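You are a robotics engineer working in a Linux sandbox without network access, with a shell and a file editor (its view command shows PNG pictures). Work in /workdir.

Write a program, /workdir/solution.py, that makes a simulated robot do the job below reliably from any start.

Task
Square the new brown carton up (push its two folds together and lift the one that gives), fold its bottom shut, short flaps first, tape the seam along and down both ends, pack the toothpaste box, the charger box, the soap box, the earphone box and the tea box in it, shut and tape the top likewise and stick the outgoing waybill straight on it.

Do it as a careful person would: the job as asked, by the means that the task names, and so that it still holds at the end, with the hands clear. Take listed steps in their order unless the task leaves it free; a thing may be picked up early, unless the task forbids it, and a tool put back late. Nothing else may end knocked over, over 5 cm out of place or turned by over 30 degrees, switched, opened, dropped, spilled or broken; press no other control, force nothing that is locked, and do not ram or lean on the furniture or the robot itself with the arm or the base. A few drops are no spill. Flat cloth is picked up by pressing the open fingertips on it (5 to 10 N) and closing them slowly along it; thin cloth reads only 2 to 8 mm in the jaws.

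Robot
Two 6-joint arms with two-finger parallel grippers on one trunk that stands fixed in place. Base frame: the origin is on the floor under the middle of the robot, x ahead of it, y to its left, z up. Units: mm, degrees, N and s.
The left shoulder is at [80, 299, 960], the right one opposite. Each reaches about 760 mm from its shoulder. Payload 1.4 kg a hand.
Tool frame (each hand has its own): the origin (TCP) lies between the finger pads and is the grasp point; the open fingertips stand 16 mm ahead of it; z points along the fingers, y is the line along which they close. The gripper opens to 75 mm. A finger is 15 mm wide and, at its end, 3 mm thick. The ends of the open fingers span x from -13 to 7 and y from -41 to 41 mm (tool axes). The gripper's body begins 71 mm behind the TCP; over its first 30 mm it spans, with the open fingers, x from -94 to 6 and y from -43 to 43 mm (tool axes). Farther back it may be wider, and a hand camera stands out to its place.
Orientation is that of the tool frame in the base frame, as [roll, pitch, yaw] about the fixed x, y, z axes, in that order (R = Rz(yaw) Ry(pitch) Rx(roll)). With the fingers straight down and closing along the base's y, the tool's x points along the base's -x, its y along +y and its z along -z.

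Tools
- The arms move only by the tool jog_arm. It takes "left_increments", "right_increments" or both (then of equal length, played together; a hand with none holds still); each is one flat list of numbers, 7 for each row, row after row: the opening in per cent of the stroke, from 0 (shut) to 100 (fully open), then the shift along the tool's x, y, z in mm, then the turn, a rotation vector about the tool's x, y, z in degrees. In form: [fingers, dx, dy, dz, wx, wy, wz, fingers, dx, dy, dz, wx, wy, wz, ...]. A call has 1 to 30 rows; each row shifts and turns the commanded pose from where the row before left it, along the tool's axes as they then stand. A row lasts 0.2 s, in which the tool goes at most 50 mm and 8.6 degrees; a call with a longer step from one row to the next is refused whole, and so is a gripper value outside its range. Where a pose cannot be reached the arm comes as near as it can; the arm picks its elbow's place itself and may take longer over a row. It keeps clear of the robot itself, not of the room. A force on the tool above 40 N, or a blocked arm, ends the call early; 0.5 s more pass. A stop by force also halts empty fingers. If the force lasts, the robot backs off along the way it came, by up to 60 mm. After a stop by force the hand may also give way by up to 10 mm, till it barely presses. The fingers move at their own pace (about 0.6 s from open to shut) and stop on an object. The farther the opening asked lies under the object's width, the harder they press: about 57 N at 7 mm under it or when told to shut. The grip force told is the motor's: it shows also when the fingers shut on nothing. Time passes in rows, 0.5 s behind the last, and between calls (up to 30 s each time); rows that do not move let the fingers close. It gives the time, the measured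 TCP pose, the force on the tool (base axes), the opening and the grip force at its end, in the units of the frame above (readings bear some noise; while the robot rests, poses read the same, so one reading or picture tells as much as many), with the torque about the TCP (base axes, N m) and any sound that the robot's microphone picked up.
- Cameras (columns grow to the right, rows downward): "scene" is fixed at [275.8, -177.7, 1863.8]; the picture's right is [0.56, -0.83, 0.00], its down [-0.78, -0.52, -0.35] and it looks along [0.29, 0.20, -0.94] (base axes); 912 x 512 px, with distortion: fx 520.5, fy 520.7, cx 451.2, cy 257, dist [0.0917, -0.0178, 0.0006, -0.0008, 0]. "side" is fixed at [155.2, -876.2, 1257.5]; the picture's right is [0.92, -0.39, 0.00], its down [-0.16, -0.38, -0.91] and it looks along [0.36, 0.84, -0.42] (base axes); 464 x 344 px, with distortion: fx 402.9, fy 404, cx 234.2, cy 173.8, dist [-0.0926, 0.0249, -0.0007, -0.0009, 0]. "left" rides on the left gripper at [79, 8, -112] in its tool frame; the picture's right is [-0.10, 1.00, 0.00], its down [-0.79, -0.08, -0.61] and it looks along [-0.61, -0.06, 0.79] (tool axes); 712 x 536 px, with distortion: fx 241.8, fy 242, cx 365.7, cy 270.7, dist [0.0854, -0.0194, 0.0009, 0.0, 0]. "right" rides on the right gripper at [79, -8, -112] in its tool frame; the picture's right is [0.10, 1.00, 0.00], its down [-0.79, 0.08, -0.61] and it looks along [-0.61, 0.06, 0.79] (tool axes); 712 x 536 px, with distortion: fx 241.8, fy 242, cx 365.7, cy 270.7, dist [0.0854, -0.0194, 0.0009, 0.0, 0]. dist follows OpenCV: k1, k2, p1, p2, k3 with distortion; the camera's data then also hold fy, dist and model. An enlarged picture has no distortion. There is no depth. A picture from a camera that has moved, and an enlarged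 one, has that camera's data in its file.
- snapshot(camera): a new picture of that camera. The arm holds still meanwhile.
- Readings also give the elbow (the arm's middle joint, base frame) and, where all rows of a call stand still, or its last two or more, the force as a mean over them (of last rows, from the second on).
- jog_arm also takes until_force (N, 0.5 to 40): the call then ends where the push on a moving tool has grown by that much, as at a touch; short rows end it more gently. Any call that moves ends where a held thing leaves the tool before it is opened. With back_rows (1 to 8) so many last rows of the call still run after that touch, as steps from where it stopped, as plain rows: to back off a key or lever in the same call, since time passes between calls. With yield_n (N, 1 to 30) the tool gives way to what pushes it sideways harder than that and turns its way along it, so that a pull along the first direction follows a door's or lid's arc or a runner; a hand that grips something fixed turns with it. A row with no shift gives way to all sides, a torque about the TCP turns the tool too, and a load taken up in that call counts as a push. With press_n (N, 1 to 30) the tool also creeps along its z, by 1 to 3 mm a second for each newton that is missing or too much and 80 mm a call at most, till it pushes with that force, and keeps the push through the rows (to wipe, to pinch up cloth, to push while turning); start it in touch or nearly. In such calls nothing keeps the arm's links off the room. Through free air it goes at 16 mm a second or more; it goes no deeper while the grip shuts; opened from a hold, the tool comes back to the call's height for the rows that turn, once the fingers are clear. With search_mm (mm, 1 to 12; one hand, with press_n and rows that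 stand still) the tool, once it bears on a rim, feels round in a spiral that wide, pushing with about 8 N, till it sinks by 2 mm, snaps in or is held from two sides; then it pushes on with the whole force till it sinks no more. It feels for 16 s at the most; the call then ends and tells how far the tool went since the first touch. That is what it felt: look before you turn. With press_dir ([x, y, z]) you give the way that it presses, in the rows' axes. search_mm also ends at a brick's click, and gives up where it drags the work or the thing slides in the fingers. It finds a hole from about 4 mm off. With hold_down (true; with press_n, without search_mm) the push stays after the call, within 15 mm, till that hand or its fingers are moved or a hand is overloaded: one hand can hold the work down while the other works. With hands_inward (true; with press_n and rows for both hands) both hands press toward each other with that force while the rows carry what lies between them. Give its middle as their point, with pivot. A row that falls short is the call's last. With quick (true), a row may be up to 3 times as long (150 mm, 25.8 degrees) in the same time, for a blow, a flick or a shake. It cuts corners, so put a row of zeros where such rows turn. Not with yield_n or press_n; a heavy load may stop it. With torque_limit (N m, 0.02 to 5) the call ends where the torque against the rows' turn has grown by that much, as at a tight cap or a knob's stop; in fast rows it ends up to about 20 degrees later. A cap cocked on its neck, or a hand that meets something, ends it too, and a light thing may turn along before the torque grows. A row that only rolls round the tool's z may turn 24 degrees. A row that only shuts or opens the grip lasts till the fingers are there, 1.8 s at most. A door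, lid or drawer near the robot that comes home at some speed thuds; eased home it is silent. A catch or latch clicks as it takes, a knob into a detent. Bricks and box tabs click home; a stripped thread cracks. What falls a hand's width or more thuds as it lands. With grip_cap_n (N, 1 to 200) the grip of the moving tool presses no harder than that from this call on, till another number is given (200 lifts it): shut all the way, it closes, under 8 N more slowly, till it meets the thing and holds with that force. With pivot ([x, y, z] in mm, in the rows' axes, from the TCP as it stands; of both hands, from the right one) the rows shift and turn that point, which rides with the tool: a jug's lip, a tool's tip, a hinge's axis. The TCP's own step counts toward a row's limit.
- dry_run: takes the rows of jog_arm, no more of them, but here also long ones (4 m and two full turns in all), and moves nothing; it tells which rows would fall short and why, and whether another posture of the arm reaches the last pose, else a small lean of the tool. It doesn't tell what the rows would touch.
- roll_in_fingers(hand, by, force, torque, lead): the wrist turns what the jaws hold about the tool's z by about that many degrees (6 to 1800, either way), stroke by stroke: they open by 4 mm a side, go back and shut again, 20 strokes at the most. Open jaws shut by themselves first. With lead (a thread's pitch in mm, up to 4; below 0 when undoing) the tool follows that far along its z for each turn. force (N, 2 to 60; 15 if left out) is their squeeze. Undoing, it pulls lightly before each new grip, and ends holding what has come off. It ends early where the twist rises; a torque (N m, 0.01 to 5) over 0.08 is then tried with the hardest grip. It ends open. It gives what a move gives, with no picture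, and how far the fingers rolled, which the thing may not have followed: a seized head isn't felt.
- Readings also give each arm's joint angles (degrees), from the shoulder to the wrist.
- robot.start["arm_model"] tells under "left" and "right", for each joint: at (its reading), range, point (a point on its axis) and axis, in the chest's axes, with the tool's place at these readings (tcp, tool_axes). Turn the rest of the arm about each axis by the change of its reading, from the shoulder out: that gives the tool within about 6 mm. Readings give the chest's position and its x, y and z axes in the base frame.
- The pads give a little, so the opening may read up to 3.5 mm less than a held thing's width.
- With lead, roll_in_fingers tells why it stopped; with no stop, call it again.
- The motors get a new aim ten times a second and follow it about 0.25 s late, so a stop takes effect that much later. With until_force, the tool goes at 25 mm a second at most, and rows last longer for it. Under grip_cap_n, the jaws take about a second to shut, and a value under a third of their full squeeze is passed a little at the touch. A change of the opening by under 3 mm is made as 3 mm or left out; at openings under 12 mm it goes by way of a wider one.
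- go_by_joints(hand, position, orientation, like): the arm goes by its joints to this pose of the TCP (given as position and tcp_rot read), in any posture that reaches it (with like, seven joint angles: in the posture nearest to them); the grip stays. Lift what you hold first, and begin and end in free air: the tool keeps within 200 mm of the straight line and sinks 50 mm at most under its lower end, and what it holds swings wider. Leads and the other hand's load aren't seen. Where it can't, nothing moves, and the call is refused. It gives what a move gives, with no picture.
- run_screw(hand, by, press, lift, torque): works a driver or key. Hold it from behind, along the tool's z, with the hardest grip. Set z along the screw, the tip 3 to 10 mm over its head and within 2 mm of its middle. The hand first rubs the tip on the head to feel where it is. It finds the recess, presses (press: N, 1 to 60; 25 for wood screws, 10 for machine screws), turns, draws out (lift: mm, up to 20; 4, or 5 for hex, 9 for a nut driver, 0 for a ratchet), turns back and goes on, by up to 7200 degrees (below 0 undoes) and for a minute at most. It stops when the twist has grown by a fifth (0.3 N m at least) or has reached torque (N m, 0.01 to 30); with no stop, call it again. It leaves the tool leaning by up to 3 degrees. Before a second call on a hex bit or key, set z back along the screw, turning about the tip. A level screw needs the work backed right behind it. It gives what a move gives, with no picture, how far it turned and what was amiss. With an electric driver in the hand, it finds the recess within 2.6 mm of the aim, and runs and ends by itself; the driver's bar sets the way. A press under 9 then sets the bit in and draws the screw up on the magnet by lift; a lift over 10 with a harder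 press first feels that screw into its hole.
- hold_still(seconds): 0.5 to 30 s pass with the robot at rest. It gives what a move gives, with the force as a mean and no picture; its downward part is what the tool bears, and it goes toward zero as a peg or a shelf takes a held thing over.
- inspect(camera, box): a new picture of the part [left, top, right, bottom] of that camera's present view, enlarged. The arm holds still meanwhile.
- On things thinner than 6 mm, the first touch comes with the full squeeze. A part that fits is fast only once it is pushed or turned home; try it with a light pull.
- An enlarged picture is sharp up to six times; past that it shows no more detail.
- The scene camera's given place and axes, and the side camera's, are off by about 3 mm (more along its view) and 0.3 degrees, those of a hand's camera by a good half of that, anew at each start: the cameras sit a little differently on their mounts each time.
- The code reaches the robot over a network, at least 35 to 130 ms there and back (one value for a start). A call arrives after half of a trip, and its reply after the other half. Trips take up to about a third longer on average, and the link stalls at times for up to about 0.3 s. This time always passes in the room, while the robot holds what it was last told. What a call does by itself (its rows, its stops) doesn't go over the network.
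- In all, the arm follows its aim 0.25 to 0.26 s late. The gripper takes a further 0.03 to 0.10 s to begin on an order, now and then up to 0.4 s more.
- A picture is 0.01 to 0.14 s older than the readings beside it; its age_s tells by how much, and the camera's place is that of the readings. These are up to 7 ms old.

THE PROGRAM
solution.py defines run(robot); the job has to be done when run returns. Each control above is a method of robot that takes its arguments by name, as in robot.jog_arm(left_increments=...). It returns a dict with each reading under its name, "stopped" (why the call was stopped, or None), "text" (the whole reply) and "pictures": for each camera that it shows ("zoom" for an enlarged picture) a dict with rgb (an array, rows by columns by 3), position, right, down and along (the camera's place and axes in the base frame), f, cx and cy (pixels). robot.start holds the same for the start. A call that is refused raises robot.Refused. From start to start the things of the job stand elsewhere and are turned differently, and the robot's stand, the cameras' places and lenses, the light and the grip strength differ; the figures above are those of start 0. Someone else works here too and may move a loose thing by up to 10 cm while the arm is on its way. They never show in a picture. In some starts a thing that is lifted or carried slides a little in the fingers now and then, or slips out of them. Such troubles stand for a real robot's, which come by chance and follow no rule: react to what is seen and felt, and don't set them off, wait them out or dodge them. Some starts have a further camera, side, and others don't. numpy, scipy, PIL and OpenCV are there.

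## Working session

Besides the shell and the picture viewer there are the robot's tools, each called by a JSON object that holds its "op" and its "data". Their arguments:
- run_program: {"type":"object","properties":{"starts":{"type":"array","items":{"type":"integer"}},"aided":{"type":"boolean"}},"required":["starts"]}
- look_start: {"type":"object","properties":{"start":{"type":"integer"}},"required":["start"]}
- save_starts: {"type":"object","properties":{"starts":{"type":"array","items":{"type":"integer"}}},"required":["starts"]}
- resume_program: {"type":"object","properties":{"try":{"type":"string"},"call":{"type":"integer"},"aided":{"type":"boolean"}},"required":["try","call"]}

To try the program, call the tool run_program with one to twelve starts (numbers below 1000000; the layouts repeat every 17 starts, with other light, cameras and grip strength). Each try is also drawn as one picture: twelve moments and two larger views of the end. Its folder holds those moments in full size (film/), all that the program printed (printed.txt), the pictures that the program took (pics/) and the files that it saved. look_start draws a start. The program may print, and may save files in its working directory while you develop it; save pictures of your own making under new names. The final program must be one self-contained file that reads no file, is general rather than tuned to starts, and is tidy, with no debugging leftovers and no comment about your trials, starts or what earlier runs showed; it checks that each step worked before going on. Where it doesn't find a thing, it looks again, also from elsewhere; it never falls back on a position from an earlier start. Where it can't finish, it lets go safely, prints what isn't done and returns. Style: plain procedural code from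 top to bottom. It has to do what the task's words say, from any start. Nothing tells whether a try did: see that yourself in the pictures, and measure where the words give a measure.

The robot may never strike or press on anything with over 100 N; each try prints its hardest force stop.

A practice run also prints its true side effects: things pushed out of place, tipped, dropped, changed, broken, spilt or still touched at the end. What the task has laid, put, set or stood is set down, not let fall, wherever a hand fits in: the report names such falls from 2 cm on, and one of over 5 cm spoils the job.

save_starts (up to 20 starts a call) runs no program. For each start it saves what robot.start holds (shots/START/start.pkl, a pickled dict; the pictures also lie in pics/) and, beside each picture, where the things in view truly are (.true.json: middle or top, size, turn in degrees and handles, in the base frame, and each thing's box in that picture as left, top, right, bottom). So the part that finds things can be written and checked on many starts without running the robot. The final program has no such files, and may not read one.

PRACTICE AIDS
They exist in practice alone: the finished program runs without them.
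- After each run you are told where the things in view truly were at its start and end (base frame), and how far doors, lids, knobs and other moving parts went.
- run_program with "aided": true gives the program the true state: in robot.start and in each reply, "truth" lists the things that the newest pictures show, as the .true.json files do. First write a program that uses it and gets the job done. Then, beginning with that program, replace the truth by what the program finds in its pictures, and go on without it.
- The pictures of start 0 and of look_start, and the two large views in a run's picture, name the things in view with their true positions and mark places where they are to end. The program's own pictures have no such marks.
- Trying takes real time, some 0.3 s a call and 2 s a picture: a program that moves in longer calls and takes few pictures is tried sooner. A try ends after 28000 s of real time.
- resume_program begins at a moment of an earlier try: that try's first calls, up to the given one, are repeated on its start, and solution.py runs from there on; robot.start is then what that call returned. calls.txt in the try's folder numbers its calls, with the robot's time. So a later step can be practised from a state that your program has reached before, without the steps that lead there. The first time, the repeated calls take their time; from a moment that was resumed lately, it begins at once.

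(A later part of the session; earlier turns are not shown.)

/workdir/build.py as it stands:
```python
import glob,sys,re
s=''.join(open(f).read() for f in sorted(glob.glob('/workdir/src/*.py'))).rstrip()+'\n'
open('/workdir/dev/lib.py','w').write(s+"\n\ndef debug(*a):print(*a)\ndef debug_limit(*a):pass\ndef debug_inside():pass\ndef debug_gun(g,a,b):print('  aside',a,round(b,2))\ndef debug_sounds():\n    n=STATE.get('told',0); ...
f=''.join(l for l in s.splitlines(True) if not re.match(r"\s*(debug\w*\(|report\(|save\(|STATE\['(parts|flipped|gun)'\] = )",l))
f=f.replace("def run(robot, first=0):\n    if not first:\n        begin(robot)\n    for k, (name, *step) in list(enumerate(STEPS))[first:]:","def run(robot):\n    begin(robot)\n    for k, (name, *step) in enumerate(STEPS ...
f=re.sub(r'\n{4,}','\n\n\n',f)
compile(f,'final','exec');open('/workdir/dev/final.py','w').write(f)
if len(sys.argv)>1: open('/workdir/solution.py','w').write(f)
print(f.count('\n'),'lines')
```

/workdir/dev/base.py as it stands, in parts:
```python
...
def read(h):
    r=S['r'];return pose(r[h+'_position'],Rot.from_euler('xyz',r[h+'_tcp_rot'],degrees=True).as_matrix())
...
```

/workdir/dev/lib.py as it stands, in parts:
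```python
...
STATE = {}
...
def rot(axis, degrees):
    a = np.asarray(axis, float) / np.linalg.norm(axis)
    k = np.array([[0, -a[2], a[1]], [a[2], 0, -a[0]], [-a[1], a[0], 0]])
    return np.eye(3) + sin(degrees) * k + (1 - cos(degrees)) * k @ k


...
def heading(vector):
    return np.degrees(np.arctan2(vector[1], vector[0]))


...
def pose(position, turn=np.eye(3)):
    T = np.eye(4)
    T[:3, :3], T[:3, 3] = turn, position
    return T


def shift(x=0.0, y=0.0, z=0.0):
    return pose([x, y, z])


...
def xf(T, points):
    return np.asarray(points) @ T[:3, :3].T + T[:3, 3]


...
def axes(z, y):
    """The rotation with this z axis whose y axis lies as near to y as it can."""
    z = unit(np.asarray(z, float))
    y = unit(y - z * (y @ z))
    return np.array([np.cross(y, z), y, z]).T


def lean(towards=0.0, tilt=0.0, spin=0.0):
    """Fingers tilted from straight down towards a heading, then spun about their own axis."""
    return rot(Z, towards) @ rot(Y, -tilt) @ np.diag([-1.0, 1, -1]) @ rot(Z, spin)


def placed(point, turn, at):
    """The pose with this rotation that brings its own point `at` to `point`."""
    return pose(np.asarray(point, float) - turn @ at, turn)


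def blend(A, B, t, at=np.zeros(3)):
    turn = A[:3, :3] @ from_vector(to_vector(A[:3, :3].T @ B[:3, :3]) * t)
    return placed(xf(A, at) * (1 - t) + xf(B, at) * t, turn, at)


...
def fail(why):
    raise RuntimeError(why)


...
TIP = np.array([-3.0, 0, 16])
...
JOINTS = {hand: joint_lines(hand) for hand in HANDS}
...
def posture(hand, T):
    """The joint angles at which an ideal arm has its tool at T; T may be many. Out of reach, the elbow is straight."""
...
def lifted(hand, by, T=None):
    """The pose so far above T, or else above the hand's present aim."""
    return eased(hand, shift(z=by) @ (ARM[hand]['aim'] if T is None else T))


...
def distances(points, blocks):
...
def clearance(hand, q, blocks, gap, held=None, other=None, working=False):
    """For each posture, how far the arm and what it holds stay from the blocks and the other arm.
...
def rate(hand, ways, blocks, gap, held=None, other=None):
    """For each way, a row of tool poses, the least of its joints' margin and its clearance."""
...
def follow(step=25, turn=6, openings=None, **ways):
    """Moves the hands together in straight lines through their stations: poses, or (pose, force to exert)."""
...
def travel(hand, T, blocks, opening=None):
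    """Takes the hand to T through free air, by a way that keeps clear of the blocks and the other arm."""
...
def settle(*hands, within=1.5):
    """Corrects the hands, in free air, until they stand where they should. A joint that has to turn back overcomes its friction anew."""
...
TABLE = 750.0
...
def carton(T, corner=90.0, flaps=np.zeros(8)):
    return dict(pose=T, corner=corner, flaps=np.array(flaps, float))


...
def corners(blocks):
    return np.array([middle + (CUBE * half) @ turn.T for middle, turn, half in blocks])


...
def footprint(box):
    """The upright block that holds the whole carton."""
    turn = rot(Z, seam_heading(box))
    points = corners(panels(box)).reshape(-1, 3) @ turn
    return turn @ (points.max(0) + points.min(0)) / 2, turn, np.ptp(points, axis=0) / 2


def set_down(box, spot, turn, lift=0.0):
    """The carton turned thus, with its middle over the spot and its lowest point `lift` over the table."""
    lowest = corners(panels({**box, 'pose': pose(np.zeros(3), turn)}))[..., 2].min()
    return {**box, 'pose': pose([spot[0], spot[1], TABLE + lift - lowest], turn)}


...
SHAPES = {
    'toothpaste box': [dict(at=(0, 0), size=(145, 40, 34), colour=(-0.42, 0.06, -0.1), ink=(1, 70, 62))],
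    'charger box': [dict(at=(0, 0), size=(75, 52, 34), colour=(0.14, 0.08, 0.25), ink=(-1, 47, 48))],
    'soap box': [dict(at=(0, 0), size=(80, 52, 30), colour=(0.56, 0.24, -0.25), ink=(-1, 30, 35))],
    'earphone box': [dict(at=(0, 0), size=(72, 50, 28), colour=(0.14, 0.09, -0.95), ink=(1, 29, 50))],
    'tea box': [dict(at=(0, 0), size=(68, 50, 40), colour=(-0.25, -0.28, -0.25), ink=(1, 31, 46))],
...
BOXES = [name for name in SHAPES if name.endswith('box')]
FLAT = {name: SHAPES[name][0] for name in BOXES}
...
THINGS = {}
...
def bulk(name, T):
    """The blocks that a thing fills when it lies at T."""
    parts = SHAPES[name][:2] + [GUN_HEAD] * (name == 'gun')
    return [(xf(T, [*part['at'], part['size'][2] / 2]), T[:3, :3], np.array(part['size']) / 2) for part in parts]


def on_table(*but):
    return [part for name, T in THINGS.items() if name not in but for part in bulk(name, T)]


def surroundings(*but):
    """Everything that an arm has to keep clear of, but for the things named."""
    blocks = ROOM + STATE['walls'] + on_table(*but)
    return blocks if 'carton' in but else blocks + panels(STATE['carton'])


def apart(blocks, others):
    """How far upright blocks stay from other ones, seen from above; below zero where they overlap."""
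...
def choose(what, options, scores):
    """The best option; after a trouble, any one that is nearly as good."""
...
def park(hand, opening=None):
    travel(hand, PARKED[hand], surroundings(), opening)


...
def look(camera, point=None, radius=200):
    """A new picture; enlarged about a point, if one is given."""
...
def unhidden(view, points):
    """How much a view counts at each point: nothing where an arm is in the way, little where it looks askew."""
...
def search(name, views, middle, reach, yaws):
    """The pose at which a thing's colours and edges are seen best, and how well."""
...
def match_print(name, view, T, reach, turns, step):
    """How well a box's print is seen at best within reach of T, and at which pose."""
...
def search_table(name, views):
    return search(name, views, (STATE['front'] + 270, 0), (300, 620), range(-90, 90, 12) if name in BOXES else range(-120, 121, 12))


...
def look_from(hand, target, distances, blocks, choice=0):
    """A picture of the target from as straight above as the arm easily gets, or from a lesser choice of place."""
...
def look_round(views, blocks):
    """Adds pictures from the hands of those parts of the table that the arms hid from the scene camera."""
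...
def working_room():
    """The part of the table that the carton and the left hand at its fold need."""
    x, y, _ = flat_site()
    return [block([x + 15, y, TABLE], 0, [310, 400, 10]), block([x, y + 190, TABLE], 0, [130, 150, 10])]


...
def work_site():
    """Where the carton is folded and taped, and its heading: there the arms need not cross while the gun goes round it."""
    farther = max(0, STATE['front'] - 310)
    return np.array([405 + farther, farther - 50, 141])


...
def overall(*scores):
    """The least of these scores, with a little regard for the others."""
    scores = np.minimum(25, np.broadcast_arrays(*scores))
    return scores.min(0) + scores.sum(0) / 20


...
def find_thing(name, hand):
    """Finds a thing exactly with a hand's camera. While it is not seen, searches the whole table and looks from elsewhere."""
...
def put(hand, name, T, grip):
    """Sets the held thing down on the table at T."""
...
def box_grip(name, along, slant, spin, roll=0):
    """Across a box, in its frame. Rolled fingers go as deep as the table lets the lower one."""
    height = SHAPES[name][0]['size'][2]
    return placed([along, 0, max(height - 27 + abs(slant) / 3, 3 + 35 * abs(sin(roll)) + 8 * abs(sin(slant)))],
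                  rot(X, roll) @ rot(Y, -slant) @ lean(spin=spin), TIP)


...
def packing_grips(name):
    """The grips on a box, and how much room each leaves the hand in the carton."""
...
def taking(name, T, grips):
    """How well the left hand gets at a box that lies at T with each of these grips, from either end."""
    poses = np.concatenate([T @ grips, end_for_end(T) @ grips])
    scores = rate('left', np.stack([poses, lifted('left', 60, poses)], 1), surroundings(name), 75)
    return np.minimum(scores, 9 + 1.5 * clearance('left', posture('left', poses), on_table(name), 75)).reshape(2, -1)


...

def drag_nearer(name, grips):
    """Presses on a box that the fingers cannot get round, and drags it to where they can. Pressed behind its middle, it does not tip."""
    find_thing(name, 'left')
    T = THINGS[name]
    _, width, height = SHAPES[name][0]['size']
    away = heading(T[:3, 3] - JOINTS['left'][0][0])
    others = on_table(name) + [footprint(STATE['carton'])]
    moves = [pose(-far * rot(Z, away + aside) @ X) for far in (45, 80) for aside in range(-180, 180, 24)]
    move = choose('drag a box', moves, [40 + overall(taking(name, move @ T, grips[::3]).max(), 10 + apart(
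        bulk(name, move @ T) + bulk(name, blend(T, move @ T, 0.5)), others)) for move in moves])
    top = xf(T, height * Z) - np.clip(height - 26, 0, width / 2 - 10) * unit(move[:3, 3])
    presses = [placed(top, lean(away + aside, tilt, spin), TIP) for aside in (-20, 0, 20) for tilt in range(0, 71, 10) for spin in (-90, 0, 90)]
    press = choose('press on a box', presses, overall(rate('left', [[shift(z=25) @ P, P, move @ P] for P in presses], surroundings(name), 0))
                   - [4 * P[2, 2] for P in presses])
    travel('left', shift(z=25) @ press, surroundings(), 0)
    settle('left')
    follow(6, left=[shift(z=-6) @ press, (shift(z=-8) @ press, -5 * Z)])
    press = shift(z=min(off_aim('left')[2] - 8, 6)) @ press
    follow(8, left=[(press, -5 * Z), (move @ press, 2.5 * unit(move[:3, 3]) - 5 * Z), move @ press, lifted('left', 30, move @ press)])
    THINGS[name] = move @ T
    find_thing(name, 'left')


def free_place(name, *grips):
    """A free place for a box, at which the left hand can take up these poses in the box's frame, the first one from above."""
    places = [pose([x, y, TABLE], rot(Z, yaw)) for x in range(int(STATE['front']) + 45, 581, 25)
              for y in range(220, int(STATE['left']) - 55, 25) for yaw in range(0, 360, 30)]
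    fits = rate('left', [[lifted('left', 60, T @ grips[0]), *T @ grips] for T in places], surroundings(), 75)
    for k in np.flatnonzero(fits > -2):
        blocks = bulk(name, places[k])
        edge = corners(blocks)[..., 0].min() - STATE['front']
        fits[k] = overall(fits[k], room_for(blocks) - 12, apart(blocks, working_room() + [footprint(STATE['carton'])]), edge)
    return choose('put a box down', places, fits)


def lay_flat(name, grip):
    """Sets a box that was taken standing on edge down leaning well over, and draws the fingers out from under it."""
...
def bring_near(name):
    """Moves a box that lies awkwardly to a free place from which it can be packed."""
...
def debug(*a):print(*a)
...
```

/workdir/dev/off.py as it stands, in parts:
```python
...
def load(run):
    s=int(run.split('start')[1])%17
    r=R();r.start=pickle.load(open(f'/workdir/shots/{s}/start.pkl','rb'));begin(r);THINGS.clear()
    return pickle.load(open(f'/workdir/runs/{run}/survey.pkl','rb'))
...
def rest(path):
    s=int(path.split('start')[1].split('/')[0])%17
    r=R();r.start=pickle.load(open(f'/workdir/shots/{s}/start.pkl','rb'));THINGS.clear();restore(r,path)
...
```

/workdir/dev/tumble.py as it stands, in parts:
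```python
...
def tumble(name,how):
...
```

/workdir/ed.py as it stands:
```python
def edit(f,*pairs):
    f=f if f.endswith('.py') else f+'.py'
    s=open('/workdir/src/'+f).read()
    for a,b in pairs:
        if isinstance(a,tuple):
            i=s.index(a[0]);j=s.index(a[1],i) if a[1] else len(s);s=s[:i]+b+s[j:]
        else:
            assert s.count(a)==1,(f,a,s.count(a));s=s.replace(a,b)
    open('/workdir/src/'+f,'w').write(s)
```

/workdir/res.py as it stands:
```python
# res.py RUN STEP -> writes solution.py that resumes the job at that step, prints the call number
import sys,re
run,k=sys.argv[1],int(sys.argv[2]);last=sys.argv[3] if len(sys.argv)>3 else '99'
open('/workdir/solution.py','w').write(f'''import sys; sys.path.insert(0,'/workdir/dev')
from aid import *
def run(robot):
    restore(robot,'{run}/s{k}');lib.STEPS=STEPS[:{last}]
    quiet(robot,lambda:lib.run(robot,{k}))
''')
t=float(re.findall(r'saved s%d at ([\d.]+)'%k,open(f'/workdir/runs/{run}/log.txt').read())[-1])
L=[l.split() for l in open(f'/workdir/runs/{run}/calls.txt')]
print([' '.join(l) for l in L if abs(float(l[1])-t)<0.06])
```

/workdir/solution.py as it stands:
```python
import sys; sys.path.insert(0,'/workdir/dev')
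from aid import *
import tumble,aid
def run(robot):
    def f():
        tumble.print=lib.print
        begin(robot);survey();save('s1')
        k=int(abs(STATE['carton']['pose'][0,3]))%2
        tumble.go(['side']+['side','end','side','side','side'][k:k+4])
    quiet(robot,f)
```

View /workdir/view/m.png

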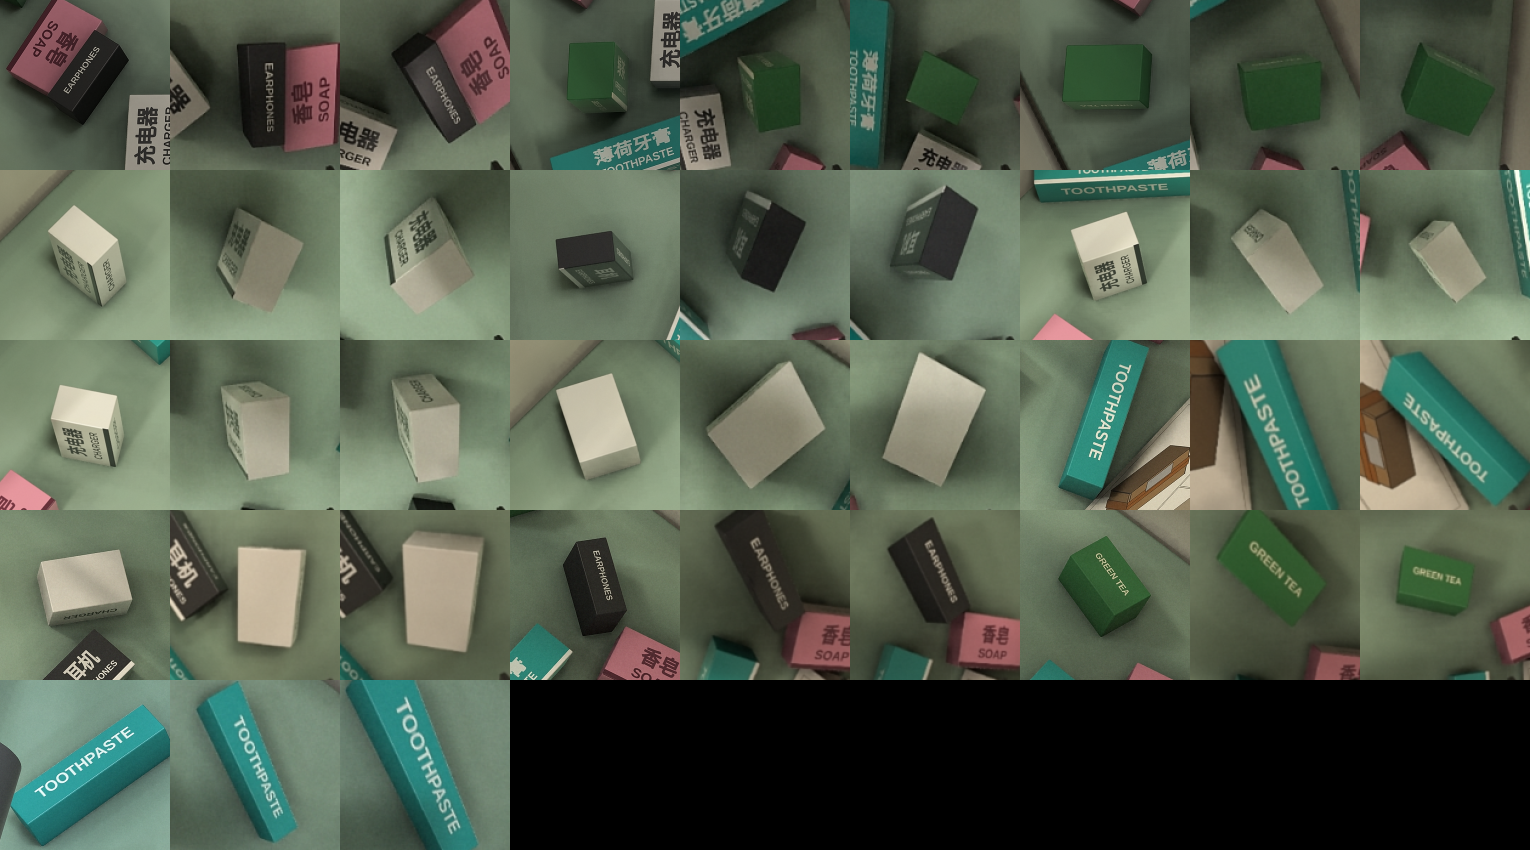

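```bash
cd /workdir && python - <<'E'
from ed import edit
edit('i_pick',('''def held_balls(''','''def find_stance(name):
    """Finds a box that may have tumbled, and which way up it lies: by its print, seen steeply, or else by the shape of its top."""
    park('left')
    SHAPES[name], wide = [FLAT[name]], [look('scene')]
    look_round(wide, surroundings())
    for search_everywhere in (search_print, search_table):
        THINGS[name] = search_everywhere(name, wide)[1]
        middle = xf(THINGS[name], 25 * Z)
        park('left')
        views = [look('scene', middle, 150)] + look_from('left', middle, (260, 300, 340), surroundings())
        steepest = max(views, key=lambda view: unhidden(view, middle[None, None]))
        score, THINGS[name] = match_print(name, steepest, THINGS[name], 50, range(0, 360, 6), 2)
        debug('  print', round(score, 2), steepest['camera'], middle.round())
        if score > 0.66:
            return
    length, width, height = FLAT[name]['size']
    found = []
    for size in [(length, width, height), (length, height, width), (width, height, length)][:2 + (length < 100)]:
        SHAPES[name] = [dict(at=(0, 0), size=size, colour=FLAT[name]['colour'])]
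        found.append((*search(name, views, middle[:2], (50, 50), range(0, 180, 12)), SHAPES[name]))
    score, THINGS[name], SHAPES[name] = max(found, key=lambda match: match[0] + 0.03 * np.random.random())
    debug('  stance', [round(match[0], 2) for match in found], SHAPES[name][0]['size'])
    if score < 0.42:
        fail(f'the {name} is not to be seen')


def lies_flat(name):
    return SHAPES[name][0]['size'] == FLAT[name]['size']


def held_balls('''))
edit('k_pack',("""    THINGS[name] = move @ T
    find_thing(name, 'left')
""","""    THINGS[name] = move @ T
    find_stance(name)
"""),
("""    grips = np.array([box_grip(name, 0, *option) for option in options])
    for _ in range(3):
        if taking(name, THINGS[name], grips).max() < 4:
            drag_nearer(name, grips)
""","""    for drags in range(4):
        grips = np.array([box_grip(name, 0, *option) for option in options])
        if drags == 3 or taking(name, THINGS[name], grips).max() >= 4:
            break
        drag_nearer(name, grips)
"""),
("""    if SHAPES[name][0]['size'] == FLAT[name]['size']:
        grips, scores = packing_grips(name)
        put('left', name, free_place(name, level, grips[np.argmax(scores)]), level)
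    else:
        lay_flat(name, level)
""","""    if lies_flat(name):
        grips, scores = packing_grips(name)
        put('left', name, free_place(name, level, grips[np.argmax(scores)]), level)
    else:
        lay_flat(name, level)
        find_stance(name)
"""),
("""    SHAPES[name] = [dict(SHAPES[name][0], size=(length, high + 20, thick))]
    try:
        T = free_place(name, leaning, leaning @ shift(z=-50))
    finally:
        SHAPES[name] = [dict(SHAPES[name][0], size=(length, thick, high))]
""","""    T = free_place(name, leaning, leaning @ shift(z=-50))
"""),
("    length, thick, high = SHAPES[name][0]['size']\n","    _, thick, high = SHAPES[name][0]['size']\n"),
("""    grips, scores = packing_grips(name)
    find_thing(name, 'left')
    if np.minimum(taking(name, THINGS[name], grips), scores).max() < min(8, scores.max() - 2):
        bring_near(name)
""","""    if STATE['retries']:
        find_stance(name)
    else:
        find_thing(name, 'left')
    for moves in range(4):
        grips, scores = packing_grips(name)
        if lies_flat(name) and (moves > 1 or np.minimum(taking(name, THINGS[name], grips), scores).max() >= min(8 - 5 * moves, scores.max() - 2)):
            break
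        bring_near(name)
    else:
        fail(f'the {name} does not lie flat')
"""),
("""        if apart(bulk(name, THINGS[name]), working_room()) < -8:
            bring_near(name)
""","""        if STATE['retries']:
            find_stance(name)
        if apart(bulk(name, THINGS[name]), working_room()) < -8:
            bring_near(name)
"""))
E
python build.py
cat > t31.py <<'E'
import sys,glob,time;sys.path.insert(0,'dev')
from off import *
import lib
for f in sorted(glob.glob('runs/16[012]_*/tumble.pkl')):
    run=f.split('/')[1];rest(run+'/s1');out=[]
    for name,t,V,things in pickle.load(open(f,'rb')):
        THINGS.clear();THINGS.update(things);STATE['whole']['scene']=V[0]
        T=search_table(name,V[:1])[1];middle=np.array(t['centre'],float)
        v=max(V[1:3],key=lambda v:unhidden(v,middle[None,None]))
        s=match_print(name,v,pose([*middle[:2],TABLE]),50,range(0,360,6),2)[0]
        out+=[f"{name[:4]} {t.get('tilt')} {v['camera'][0]} {s:.2f} {np.linalg.norm(T[:2,3]-middle[:2]):.0f}|"]
    print(run,*out)
seen=set()
for f in sorted(glob.glob('runs/15[579]_*/s2.pkl')):
    run=f.split('/')[1];lay=int(run.split('start')[1])%17
    if lay in seen:continue
    seen.add(lay);rest(run+'/s2');out=[]
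    for name in BOXES:
        grips=np.array([box_grip(name,0,s,p,r) for s in range(-60,61,10) for p in(0,180) for r in range(-12,13,4)])
        flat=STATE['carton'];a=taking(name,THINGS[name],grips).max()
        STATE['carton']=set_down(carton(np.eye(4),90,[0]*4+[90]*4),work_site()[:2],rot(Z,141));b=taking(name,THINGS[name],grips).max();STATE['carton']=flat
        w=apart(bulk(name,THINGS[name]),working_room())
        if b<6:out+=[f'{name[:4]} {a:.0f} {b:.0f} w{w:.0f}']
    print(lay,*out,sep=' | ')
E
time python t31.py
```

```text
2584 lines
160_start1002 char 0 s 0.75 8| earp 90 l 0.58 11| earp 0 s 0.86 4| tea  90 s 0.44 7| tea  180 s 0.52 7|
160_start1015 char 90 l 0.47 11|
161_start1009 toot 0 l 0.89 7| earp 90 l 0.55 2|
161_start1015 toot 0 l 0.86 6| char 90 l 0.54 4|
161_start1031 toot 0 l 0.71 7|
162_start1015 toot 0 l 0.86 4| char 90 l 0.46 11| char 180 l 0.54 2| soap 0 l 0.91 2| earp 0 l 0.89 4| tea  0 l 0.89 4|
162_start1031 toot 90 l 0.32 10| toot 0 l 0.83 8| char 180 l 0.52 9| soap 0 s 0.83 11| earp 90 l 0.55 2| earp 0 l 0.85 6| tea  90 l 0.50 10| tea  0 l 0.89 13|
162_start1046 toot 90 l 0.39 10| earp 44 l 0.66 5| tea  0 l 0.90 27|
2 | char -21 -21 w211
9 | toot -3 -3 w97
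15
3 | tea  -21 -21 w9
4
16 | tea  1 1 w160
6 | char -5 -5 w197
7
0 | earp -4 -4 w137 | tea  2 2 w70
1
12
11
13
10 | char -21 -21 w86 | soap -3 -3 w200
real	0m20.345s
user	0m24.039s
sys	0m0.367s
```

```bash
cd /workdir && python - <<'E'
from ed import edit
edit('i_pick',("if score > 0.66:","if score > 0.64:"))
E
python build.py; python res.py 159_start241 15 16
```

```text
2584 lines
['948 1164.6 s jog_arm']
```

{"op": "resume_program", "data": {"try": "159_start241", "call": 948, "aided": true}}

```text
start 241: the program ran to its end; ended at 1927 s after 506 calls; force stops 0; side effects: none; picture: runs/163_start241/film.png
truly, at the start (base frame, mm): new brown carton middle [364.0, 23.0, 752.0], turned -71.0 degrees; toothpaste box middle [408.0, 337.0, 767.0], turned 174.0 degrees; new brown carton inside top [322.0, 9.0, 828.0], turned -71.0 degrees; charger box middle [341.0, 250.0, 767.0], turned -30.0 degrees; soap box middle [429.0, 431.0, 765.0], turned 87.0 degrees; earphone box middle [642.0, 289.0, 764.0], turned 58.0 degrees; tea box middle [592.0, 41.0, 770.0], turned 61.0 degrees; outgoing waybill middle [311.0, -490.0, 825.0], turned -94.0 degrees; label feeder middle [347.0, -492.0, 787.0], turned -94.0 degrees; new brown carton left wall middle [353.0, 56.0, 758.0], turned to 2.0 degrees (shut 90.0, open 0.0); new brown carton left top flap middle [433.0, 84.0, 758.0], turned to 0.0 degrees (shut 90.0, open 0.0); blue tape gun middle [448.0, -284.0, 779.0], turned 11.0 degrees; new brown carton left bottom flap middle [273.0, 29.0, 758.0], turned to 0.0 degrees (shut 90.0, open 0.0); new brown carton front top flap middle [448.0, 52.0, 752.0], turned to 0.0 degrees (shut 90.0, open 0.0); new brown carton right bottom flap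 middle [344.0, -179.0, 754.0], turned to -0.0 degrees (shut 90.0, open 0.0); new brown carton front bottom flap middle [280.0, -5.0, 752.0], turned to 0.0 degrees (shut 90.0, open 0.0)
truly, at the end (base frame, mm): new brown carton middle [447.0, 6.0, 802.0], turned -39.0 degrees; toothpaste box middle [431.0, -34.0, 774.0], turned 140.0 degrees; new brown carton inside top [399.0, -54.0, 758.0], turned -39.0 degrees; charger box middle [359.0, -60.0, 773.0], turned 144.0 degrees; soap box middle [427.0, -114.0, 772.0], turned -40.0 degrees; earphone box middle [420.0, -111.0, 801.0], turned -39.0 degrees; tea box middle [604.0, -31.0, 770.0], turned 62.0 degrees; outgoing waybill middle [311.0, -490.0, 825.0], turned -94.0 degrees; door lever middle [89.0, 522.0, 1021.0], turned to -0.0 degrees (shut 0.0, open 40.0); new brown carton back top flap middle [346.0, -109.0, 891.0], turned to 0.8 degrees (shut 90.0, open 0.0); new brown carton back wall middle [346.0, -110.0, 802.0], turned to 87.9 degrees (shut 90.0, open 0.0); new brown carton left top flap middle [309.0, 19.0, 887.0], turned to -1.2 degrees (shut 90.0, open 0.0); label feeder middle [347.0, -492.0, 787.0], turned -94.0 degrees; new brown carton right top flap middle [483.0, -122.0, 887.0], turned to -0.0 degrees (shut 90.0, open 0.0); new brown carton left wall middle [310.0, 19.0, 802.0], turned to 92.1 degrees (shut 90.0, open 0.0); new brown carton back bottom flap middle [370.0, -80.0, 752.0], turned to 90.0 degrees (shut 90.0, open 0.0)
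truly, parts that move: new brown carton left wall turns from 90 (shut) to 0 (open) degrees: 2 at the start, 2 to 135 on the way, 92.1 at the end; new brown carton left top flap turns from 90 (shut) to 0 (open) degrees: 0 at the start, -1.2 to 5.6 on the way, -1.2 at the end; new brown carton left bottom flap turns from 90 (shut) to 0 (open) degrees: 0 at the start, -0.8 to 150.2 on the way, 89.8 at the end; new brown carton front top flap turns from 90 (shut) to 0 (open) degrees: 0 at the start, -10.3 to 1.6 on the way, 0 at the end; new brown carton right bottom flap turns from 90 (shut) to 0 (open) degrees: -0 at the start, -0.2 to 145.3 on the way, 89.8 at the end; new brown carton front bottom flap turns from 90 (shut) to 0 (open) degrees: 0 at the start, 0 to 90.3 on the way, 90.1 at the end; door lever turns from 0 (shut) to 40 (open) degrees: -0 at the start, -0 to -0 on the way, -0 at the end; new brown carton back bottom flap turns from 90 (shut) to 0 (open) degrees: 0 at the start, -10.5 to 90.3 on the way, 90 at the end
STEP 15 pack the tea box | cuts 0 retries 5 | Stopped: no room to fetch a box.
```

```bash
cd /workdir && R=$(ls -d runs/163*); cat $R/log.txt | cut -c1-150; grep "drag_nearer" $R/trace.txt | grep -v settle | cut -c1-150
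```

```text
STEP 15 pack the tea box
  near tea box 0.64 [-1. -3.] 0
  near tea box 0.63 [-1.  0.] 0
drag a box 68 6
press on a box 29 13
  print 0.83 scene [606. -26. 775.]
  near tea box 0.63 [ 2. -1.] 3
drag a box 68 22
press on a box 29 16
  print 0.82 scene [606. -26. 775.]
  near tea box 0.63 [ 3. -2.] 4
drag a box 68 22
press on a box 29 16
  print 0.83 scene [606. -26. 775.]
  near tea box 0.65 [-0. -2.] -3
fetch a box -22 (0, 87)
again: no room to fetch a box
  found [399. -48.] 141.2 87.3 [ 0.  0.  0.  0. 90. 90. 90. 90.] 1.0
rest th 87.9 [396 -52 802] az 141 xz -0 Z [  0   0 100] fl [-1  0  1  0] [-3  5  1] [ 1  0 -3] give 3 4
  print 0.82 scene [606. -26. 775.]
  near tea box 0.63 [-1. -3.] -2
drag a box 68 22
press on a box 29 16
  print 0.83 scene [606. -26. 775.]
  near tea box 0.64 [-0. -2.] -3
drag a box 68 22
press on a box 29 16
  print 0.83 scene [606. -26. 775.]
  near tea box 0.64 [ 1. -1.] -3
drag a box 68 22
press on a box 29 16
  print 0.84 scene [606. -26. 775.]
  near tea box 0.64 [-0. -2.] -3
fetch a box -22 (0, 87)
again: no room to fetch a box
  found [399. -48.] 141.0 88.1 [ 0.  0.  0.  0. 90. 90. 90. 90.] 1.0
rest th 87.9 [396 -52 802] az 141 xz -0 Z [  0   0 100] fl [-1  0  1  0] [-2  2 -1] [ 1  0 -1] give 3 3
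  print 0.84 scene [606. -26. 775.]
  near tea box 0.64 [-0. -2.] -3
drag a box 68 22
press on a box 29 16
  print 0.84 scene [606. -26. 775.]
  near tea box 0.63 [ 1. -1.] -3
drag a box 68 22
press on a box 29 16
  print 0.84 scene [606. -26. 775.]
  near tea box 0.64 [ 1. -1.] -3
drag a box 68 22
press on a box 29 16
  print 0.82 scene [606. -28. 775.]
  near tea box 0.64 [0. 0.] -3
fetch a box -22 (0, 87)
again: no room to fetch a box
  found [399. -48.] 141.2 87.8 [ 0.  0.  0.  0. 90. 90. 90. 90.] 1.0
rest th 87.9 [396 -52 802] az 141 xz -0 Z [  0   0 100] fl [-1  0  1  0] [-2  2  0] [ 2 -2 -3] give 3 6
  print 0.83 scene [606. -28. 775.]
  near tea box 0.64 [1. 1.] -3
drag a box 68 22
press on a box 29 16
  print 0.82 scene [606. -28. 775.]
  near tea box 0.64 [1. 0.] -3
drag a box 67 22
press on a box 29 16
  print 0.83 scene [606. -28. 775.]
  near tea box 0.64 [1. 0.] -3
drag a box 67 22
press on a box 29 16
  print 0.83 scene [606. -28. 775.]
  near tea box 0.63 [ 1. -0.] -2
fetch a box -22 (0, 87)
again: no room to fetch a box
  found [399. -47.] 141.1 87.6 [ 0.  0.  0.  0. 90. 90. 90. 90.] 1.0
rest th 87.9 [396 -52 802] az 141 xz -0 Z [  0   0 100] fl [-1  0  1  0] [-2  1 -2] [ 3 -1 -1] give 4 5
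  print 0.84 scene [606. -28. 775.]
  near tea box 0.64 [1. 0.] -3
drag a box 67 22
press on a box 29 16
  print 0.84 scene [606. -28. 775.]
  near tea box 0.63 [2. 1.] -3
drag a box 67 22
press on a box 29 16
  print 0.85 scene [606. -28. 775.]
  near tea box 0.63 [ 1. -1.] -3
drag a box 67 22
press on a box 29 16
  print 0.84 scene [606. -28. 775.]
  near tea box 0.64 [ 1. -1.] -3
fetch a box -22 (0, 87)
again: no room to fetch a box
Stopped: no room to fetch a box. Not done: pack the tea box
1176.8 travel<drag_nearer<bring_near l at [605  33 821] off [4 1 6] give 9 F [-7  3  0] gap 0.0 dq [ 1  1  0 -1  1  0]
1182.7 follow<drag_nearer<bring_near l at [583  38 754] off [-17   7 -28] give 26 F [ 4 -1  5] gap 0.0 dq [0 2 0 1 1 0]
1186.7 follow<drag_nearer<bring_near l at [573  67 777] off [-6 -4 -8] give 15 F [-1  1 -2] gap 0.0 dq [ 0 -1 -1  1  1 -1]
1218.7 travel<drag_nearer<bring_near l at [616 -34 817] off [0 3 2] give 14 F [-6  4  1] gap 0.0 dq [ 1  2 -1  0  0 -1]
1224.7 follow<drag_nearer<bring_near l at [619 -41 795] off [ 4 -4 13] give 77 F [ 4 -2  7] gap 0.0 dq [0 5 1 6 1 0]
1229.4 follow<drag_nearer<bring_near l at [554  17 820] off [-3 -1 -5] give 15 F [-2  1 -3] gap 0.0 dq [ 0 -1 -1  1  0  0]
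1259.4 travel<drag_nearer<bring_near l at [614 -35 816] off [-2  3  1] give 12 F [-6  2  0] gap 0.0 dq [ 0  2 -1  0  0 -1]
1263.7 follow<drag_nearer<bring_near l at [621 -43 795] off [ 6 -5 13] give 78 F [-5  2  8] gap 0.0 dq [0 4 1 5 1 0]
1268.1 follow<drag_nearer<bring_near l at [556  16 822] off [-1 -1 -3] give 13 F [ 0  0 -3] gap 0.0 dq [ 0 -1 -1  0  0  0]
1335.6 travel<drag_nearer<bring_near l at [614 -34 812] off [-1  4 -3] give 10 F [1 0 2] gap 0.0 dq [ 1  1  0  0  0 -1]
1341.5 follow<drag_nearer<bring_near l at [622 -42 795] off [ 6 -4 13] give 79 F [0 1 9] gap 0.0 dq [0 4 1 5 1 0]
1346.2 follow<drag_nearer<bring_near l at [556  18 817] off [-1  1 -7] give 15 F [-2  0 -2] gap 0.0 dq [ 0 -1 -1  1  0  0]
1376.3 travel<drag_nearer<bring_near l at [615 -34 813] off [ 0  4 -2] give 11 F [-1  1  2] gap 0.0 dq [ 1  1  0  0  0 -1]
1380.6 follow<drag_nearer<bring_near l at [622 -42 795] off [ 6 -5 13] give 77 F [ 1 -1  8] gap 0.0 dq [0 5 1 6 1 0]
1385.2 follow<drag_nearer<bring_near l at [558  17 821] off [ 1  0 -4] give 15 F [ 0 -1 -3] gap 0.0 dq [ 0 -1 -1  1  0  0]
1416.5 travel<drag_nearer<bring_near l at [615 -36 816] off [-1  1  1] give 12 F [ 5 -3  1] gap 0.0 dq [0 1 0 0 0 0]
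1422.7 follow<drag_nearer<bring_near l at [624 -43 795] off [ 8 -5 13] give 79 F [-1  2  7] gap 0.0 dq [0 4 1 6 1 0]
1427.3 follow<drag_nearer<bring_near l at [559  17 820] off [ 1  0 -5] give 14 F [-1  0 -2] gap 0.0 dq [ 0 -1 -1  1  0  0]
1493.6 travel<drag_nearer<bring_near l at [614 -33 812] off [-2  5 -3] give 9 F [-7  3  2] gap 0.0 dq [ 1  1  0 -1  0  0]
1497.1 follow<drag_nearer<bring_near l at [622 -42 795] off [ 6 -4 13] give 77 F [-4  2  8] gap 0.0 dq [0 4 1 6 1 0]
1501.7 follow<drag_nearer<bring_near l at [555  19 818] off [-2  2 -6] give 16 F [-1  0  0] gap 0.0 dq [ 0 -1 -1  1  0  0]
1532.2 travel<drag_nearer<bring_near l at [617 -33 817] off [2 4 2] give 14 F [2 0 2] gap 0.0 dq [ 1  1  0  0 -1 -1]
1538.2 follow<drag_nearer<bring_near l at [622 -41 795] off [ 6 -4 13] give 79 F [0 0 8] gap 0.0 dq [0 4 1 6 1 0]
1542.8 follow<drag_nearer<bring_near l at [554  21 816] off [-3  4 -8] give 17 F [-5  1 -2] gap 0.0 dq [ 0 -1 -1  1  0  0]
1574.2 travel<drag_nearer<bring_near l at [618 -33 814] off [ 2  4 -1] give 12 F [2 0 2] gap 0.0 dq [ 1  1  0  0  0 -1]
1578.6 follow<drag_nearer<bring_near l at [622 -43 795] off [ 6 -5 13] give 77 F [-8  5  8] gap 0.0 dq [0 4 2 6 1 0]
1583.2 follow<drag_nearer<bring_near l at [556  19 819] off [-1  2 -5] give 16 F [ 2 -2 -4] gap 0.0 dq [ 0 -1 -1  1  0  0]
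1649.5 travel<drag_nearer<bring_near l at [620 -30 815] off [2 4 0] give 13 F [ 3 -1  2] gap 0.0 dq [1 1 0 0 0 0]
1655.5 follow<drag_nearer<bring_near l at [623 -39 795] off [ 5 -5 13] give 78 F [ 2 -1  8] gap 0.0 dq [0 4 1 6 1 0]
1660.1 follow<drag_nearer<bring_near l at [558  22 819] off [-1  2 -7] give 17 F [-1  0 -3] gap 0.0 dq [ 0 -1 -1  1  0  0]
1689.7 travel<drag_nearer<bring_near l at [619 -32 814] off [ 2  4 -1] give 12 F [ 5 -1  1] gap 0.0 dq [ 1  1  0  0 -1  0]
1694.8 follow<drag_nearer<bring_near l at [624 -39 795] off [ 7 -4 13] give 76 F [-4  2  8] gap 0.0 dq [0 4 1 5 1 0]
1699.3 follow<drag_nearer<bring_near l at [559  20 819] off [ 0  1 -5] give 17 F [-1  0 -3] gap 0.0 dq [ 0 -1 -1  1  0  0]
1726.5 travel<drag_nearer<bring_near l at [620 -31 813] off [ 2  4 -2] give 11 F [-5  3  2] gap 0.0 dq [ 1  1  0  0  0 -1]
1731.6 follow<drag_nearer<bring_near l at [624 -41 796] off [ 7 -5 14] give 76 F [ 2 -1  8] gap 0.0 dq [1 4 2 6 1 0]
1736.1 follow<drag_nearer<bring_near l at [557  19 820] off [-2  0 -5] give 18 F [-1  0 -2] gap 0.0 dq [ 0 -1 -1  1  0  0]
1802.5 travel<drag_nearer<bring_near l at [617 -29 808] off [-1  6 -7] give 9 F [-6  4  2] gap 0.0 dq [ 1  1  0 -1 -1  0]
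1808.4 follow<drag_nearer<bring_near l at [627 -39 795] off [ 9 -4 13] give 69 F [2 0 7] gap 0.0 dq [0 3 2 5 1 0]
1812.8 follow<drag_nearer<bring_near l at [564  20 826] off [5 1 1] give 17 F [-1  0 -3] gap 0.0 dq [ 0 -1 -1  1  0  0]
1842.4 travel<drag_nearer<bring_near l at [621 -32 813] off [ 3  3 -2] give 12 F [ 2 -1  1] gap 0.0 dq [1 1 0 0 0 0]
1848.4 follow<drag_nearer<bring_near l at [624 -42 795] off [ 6 -7 13] give 74 F [-1  1  8] gap 0.0 dq [0 3 2 5 1 0]
1852.9 follow<drag_nearer<bring_near l at [561  20 823] off [ 1  1 -2] give 16 F [ 1  0 -3] gap 0.0 dq [ 0 -1  0  0 -1  0]
1880.2 travel<drag_nearer<bring_near l at [618 -34 812] off [ 1  4 -3] give 10 F [-9  6  1] gap 0.0 dq [ 1  1  1 -1  0  0]
1886.3 follow<drag_nearer<bring_near l at [623 -44 795] off [ 6 -6 13] give 69 F [-5  2  6] gap 0.0 dq [0 3 2 5 1 0]
1890.9 follow<drag_nearer<bring_near l at [561  18 826] off [2 1 1] give 17 F [-1  0 -2] gap 0.0 dq [ 0 -1 -1  1  0  0]
```

```bash
cd /workdir && grep -n -A4 "^def overall" src/*.py | cut -c1-200; python - <<'E'
s=open('src/k_pack.py').read()
a=s.index("def drag_nearer");b=s.index("def free_place")
s=s[:a]+'''def rakes(name, side, grips):
    """Ways in which the fingertips go down behind one side of a box and draw it along, and how good each is."""
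    T, size = THINGS[name], np.array(SHAPES[name][0]['size'])
    outward, away = T[:3, :3] @ side, heading(T[:3, 3] - JOINTS['left'][0][0])
    others = on_table(name) + [footprint(STATE['carton'])] + STATE['walls'][:1]
    moves = [pose(-far * rot(Z, aside) @ outward) for far in (45, 80) for aside in (-25, 0, 25)]
    gains = [overall(16 + max(taking(name, move @ T, grips[::3]).max(), -30) / 2, 22 + apart(
        bulk(name, move @ T) + bulk(name, blend(T, move @ T, 0.5)), others)) for move in moves]
    turns = [axes(lean(away + aside, tilt)[:, 2], way * np.cross(Z, outward)) for aside in (-25, 0, 25) for tilt in range(0, 71, 10) for way in (-1, 1)]
    lows = [(behind, placed(xf(T, side * (size / 2 + behind) + (size[2] - 14) * Z), turn, TIP)) for behind in (14, 22, 32, 44) for turn in turns]
    ways = np.array([[shift(z=40) @ P, P, pose((10 - behind) * outward) @ P, moves[np.argmax(gains)] @ pose((12 - behind) * outward) @ P] for behind, P in lows])
    clear = clearance('left', posture('left', ways[:, 1]), bulk(name, T), 22)
    scores = overall(max(gains), rate('left', ways, surroundings(name), 22), 4 * clear - 10)
    return ways, scores - [behind / 15 for behind, _ in lows]


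def drag_nearer(name, grips):
    """Rakes a box that the fingers cannot get round to where they can."""
    find_thing(name, 'left')
    way = choose('rake a box', *map(np.concatenate, zip(*[rakes(name, side, grips) for side in (X, Y, -X, -Y)])))
    travel('left', way[0], surroundings(), 30)
    settle('left')
    follow(8, left=way[1])
    settle('left', within=4)
    follow(8, left=[*way[2:], lifted('left', 40, way[3])])
    THINGS[name] = pose(way[3, :3, 3] - way[2, :3, 3]) @ THINGS[name]
    find_stance(name)


'''+s[b:]
open('src/k_pack.py','w').write(s)
E
python build.py
cat > t32.py <<'E'
import sys,glob,time;sys.path.insert(0,'dev')
from off import *
import lib
seen=set()
for f in sorted(glob.glob('runs/15[579]_*/s2.pkl')):
    run=f.split('/')[1];lay=int(run.split('start')[1])%17
    if lay in seen:continue
    seen.add(lay);rest(run+'/s2')
    STATE['carton']=set_down(carton(np.eye(4),90,[0]*4+[90]*4),work_site()[:2],rot(Z,141))
    rng=np.random.default_rng(lay)
    for name in BOXES:
        grips=np.array([box_grip(name,0,s,p,r) for s in range(-60,61,10) for p in(0,180) for r in range(-12,13,4)])
        home=THINGS[name]
        for trial in range(5):
            THINGS[name]=home if not trial else shift(*rng.uniform(-70,70,2))@home
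            B=bulk(name,THINGS[name])
            if trial and (apart(B,on_table(name)+[footprint(STATE['carton'])]+STATE['walls'][:1])<3 or distances(corners(B),STATE['walls']).min()<0 or corners(B)[...,0].min()<STATE['front']):continue
            out=[];t0=time.time();at=THINGS[name][:2,3].round()
            for k in range(4):
                b=taking(name,THINGS[name],grips).max();out+=[f'{b:.0f}']
                if b>=4 or k==3:break
                W,S=map(np.concatenate,zip(*[rakes(name,s,grips) for s in(X,Y,-X,-Y)]));w=W[np.argmax(S)]
                out+=[f'(s{S.max():.0f} tilt{np.degrees(np.arccos(-w[0,2,2])):.0f} {(w[3,:2,3]-w[2,:2,3]).round()})']
                if S.max()<-2:break
                THINGS[name]=pose(w[3,:3,3]-w[2,:3,3])@THINGS[name]
            if len(out)>1:print(lay,name[:4],trial,at,*out)
        THINGS[name]=home
    if not seen-{lay} and 0:break
E
time python t32.py
```

```text
src/h_flaps.py:61:def overall(*scores):
src/h_flaps.py-62-    """The least of these scores, with a little regard for the others."""
src/h_flaps.py-63-    scores = np.minimum(25, np.broadcast_arrays(*scores))
src/h_flaps.py-64-    return scores.min(0) + scores.sum(0) / 20
src/h_flaps.py-65-
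2590 lines
2 char 0 [654. 466.] -21 (s21 tilt40 [-62.  48.]) 0 (s22 tilt30 [-34.  26.]) 5
2 char 1 [623. 488.] -20 (s22 tilt30 [-62.  48.]) 3 (s9 tilt40 [43.  0.]) -21 (s9 tilt40 [43.  0.]) -21
2 char 2 [663. 417.] -21 (s27 tilt30 [  0. -43.]) 17
2 char 3 [645. 490.] -21 (s16 tilt40 [-62.  48.]) -5 (s9 tilt40 [43.  0.]) -21 (s8 tilt40 [43.  0.]) -21
2 char 4 [644. 485.] -21 (s19 tilt30 [-62.  48.]) -0 (s9 tilt40 [43.  0.]) -21 (s8 tilt40 [43.  0.]) -21
9 toot 0 [203. 382.] -3 (s-0 tilt0 [-40.  15.]) -4 (s-3 tilt10 [78.  7.])
9 toot 2 [218. 421.] -1 (s7 tilt0 [-40.  15.]) -5 (s-3 tilt70 [-73.  27.])
9 toot 3 [233. 440.] -1 (s-2 tilt0 [31. 30.])
3 tea  0 [592.  45.] -21 (s27 tilt30 [-35. -25.]) 12
3 tea  4 [623.   6.] -21 (s9 tilt50 [ 25. -35.]) -21 (s8 tilt50 [ 25. -35.]) -21 (s7 tilt60 [-35. -25.]) -21
16 tea  0 [674. 397.] 1 (s26 tilt40 [  7. -43.]) 22
16 tea  1 [698. 440.] -21 (s17 tilt50 [-38.  21.]) -4 (s17 tilt40 [-38.  21.]) -5 (s15 tilt40 [-38.  21.]) -5
16 tea  2 [625. 464.] -9 (s18 tilt40 [-38.  21.]) -2 (s12 tilt40 [43.  7.]) -5 (s8 tilt40 [43.  7.]) -21
16 tea  3 [725. 454.] -21 (s7 tilt60 [-25.  35.]) -21 (s5 tilt50 [-38.  21.]) -21 (s-2 tilt40 [43.  7.]) -21
16 tea  4 [738. 414.] -21 (s8 tilt50 [  7. -43.]) -21 (s8 tilt50 [  7. -43.]) -21 (s8 tilt50 [  7. -43.]) -21
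6 char 0 [647. 434.] -5 (s15 tilt40 [-40.  17.]) -8 (s8 tilt50 [42. 11.]) -7 (s-4 tilt20 [ 20. -75.])
6 char 1 [672. 381.] 1 (s19 tilt40 [-72.  31.]) 2 (s27 tilt30 [-40.  17.]) 17
6 soap 2 [728. 276.] -21 (s18 tilt40 [  3. -78.]) -3 (s18 tilt40 [  1. -43.]) -3 (s8 tilt40 [  1. -43.]) -11
7 toot 3 [226. 437.] -0 (s-2 tilt0 [ 32. -30.]) 33
0 earp 0 [723. 376.] -4 (s15 tilt40 [-8. 78.]) 19
0 earp 1 [739. 360.] -15 (s17 tilt40 [  8. -78.]) 18
0 earp 2 [793. 443.] -21 (s-5 tilt60 [-15. -41.])
0 earp 3 [749. 397.] -3 (s3 tilt50 [-41.  67.]) 19
0 earp 4 [750. 361.] -15 (s8 tilt50 [  8. -78.]) 16
0 tea  0 [674. 191.] 2 (s27 tilt50 [-28.  33.]) 29
0 tea  4 [735. 171.] -21 (s8 tilt50 [42. -9.]) -21 (s8 tilt60 [ -9. -42.]) -21 (s8 tilt60 [ -9. -42.]) -21
1 tea  1 [624. 516.] -12 (s19 tilt40 [-68.  38.]) 1 (s8 tilt40 [43.  7.]) -21 (s5 tilt40 [43.  7.]) -21
1 tea  2 [622. 535.] -21 (s9 tilt40 [43.  7.]) -21 (s8 tilt40 [43.  7.]) -21 (s1 tilt60 [-38.  21.]) -21
13 tea  1 [699. 171.] -21 (s26 tilt50 [-51.  59.]) 29
13 tea  3 [701. 138.] -9 (s24 tilt40 [ -8. -42.]) 7
10 char 0 [671. 199.] -21 (s27 tilt50 [ 1. 43.]) 22
10 char 2 [717. 177.] -21 (s9 tilt50 [ 25. -35.]) -21 (s8 tilt50 [ 25. -35.]) -21 (s2 tilt70 [35. 25.]) -21
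10 char 3 [682. 235.] 3 (s27 tilt60 [ 1. 43.]) 24
10 char 4 [717. 260.] -21 (s14 tilt50 [-63. -46.]) 24
10 soap 0 [714. 362.] -3 (s18 tilt40 [  7. -43.]) -1 (s18 tilt40 [  7. -43.]) -1 (s15 tilt40 [  7. -43.]) -8
10 soap 2 [663. 419.] -3 (s22 tilt40 [-38.  20.]) 6
10 soap 3 [675. 412.] -6 (s22 tilt40 [-38.  20.]) 6
10 soap 4 [686. 428.] -21 (s11 tilt40 [-69.  37.]) -7 (s18 tilt30 [-38.  20.]) -3 (s15 tilt30 [43.  7.]) -3
real	0m27.904s
user	0m27.391s
sys	0m0.230s
```

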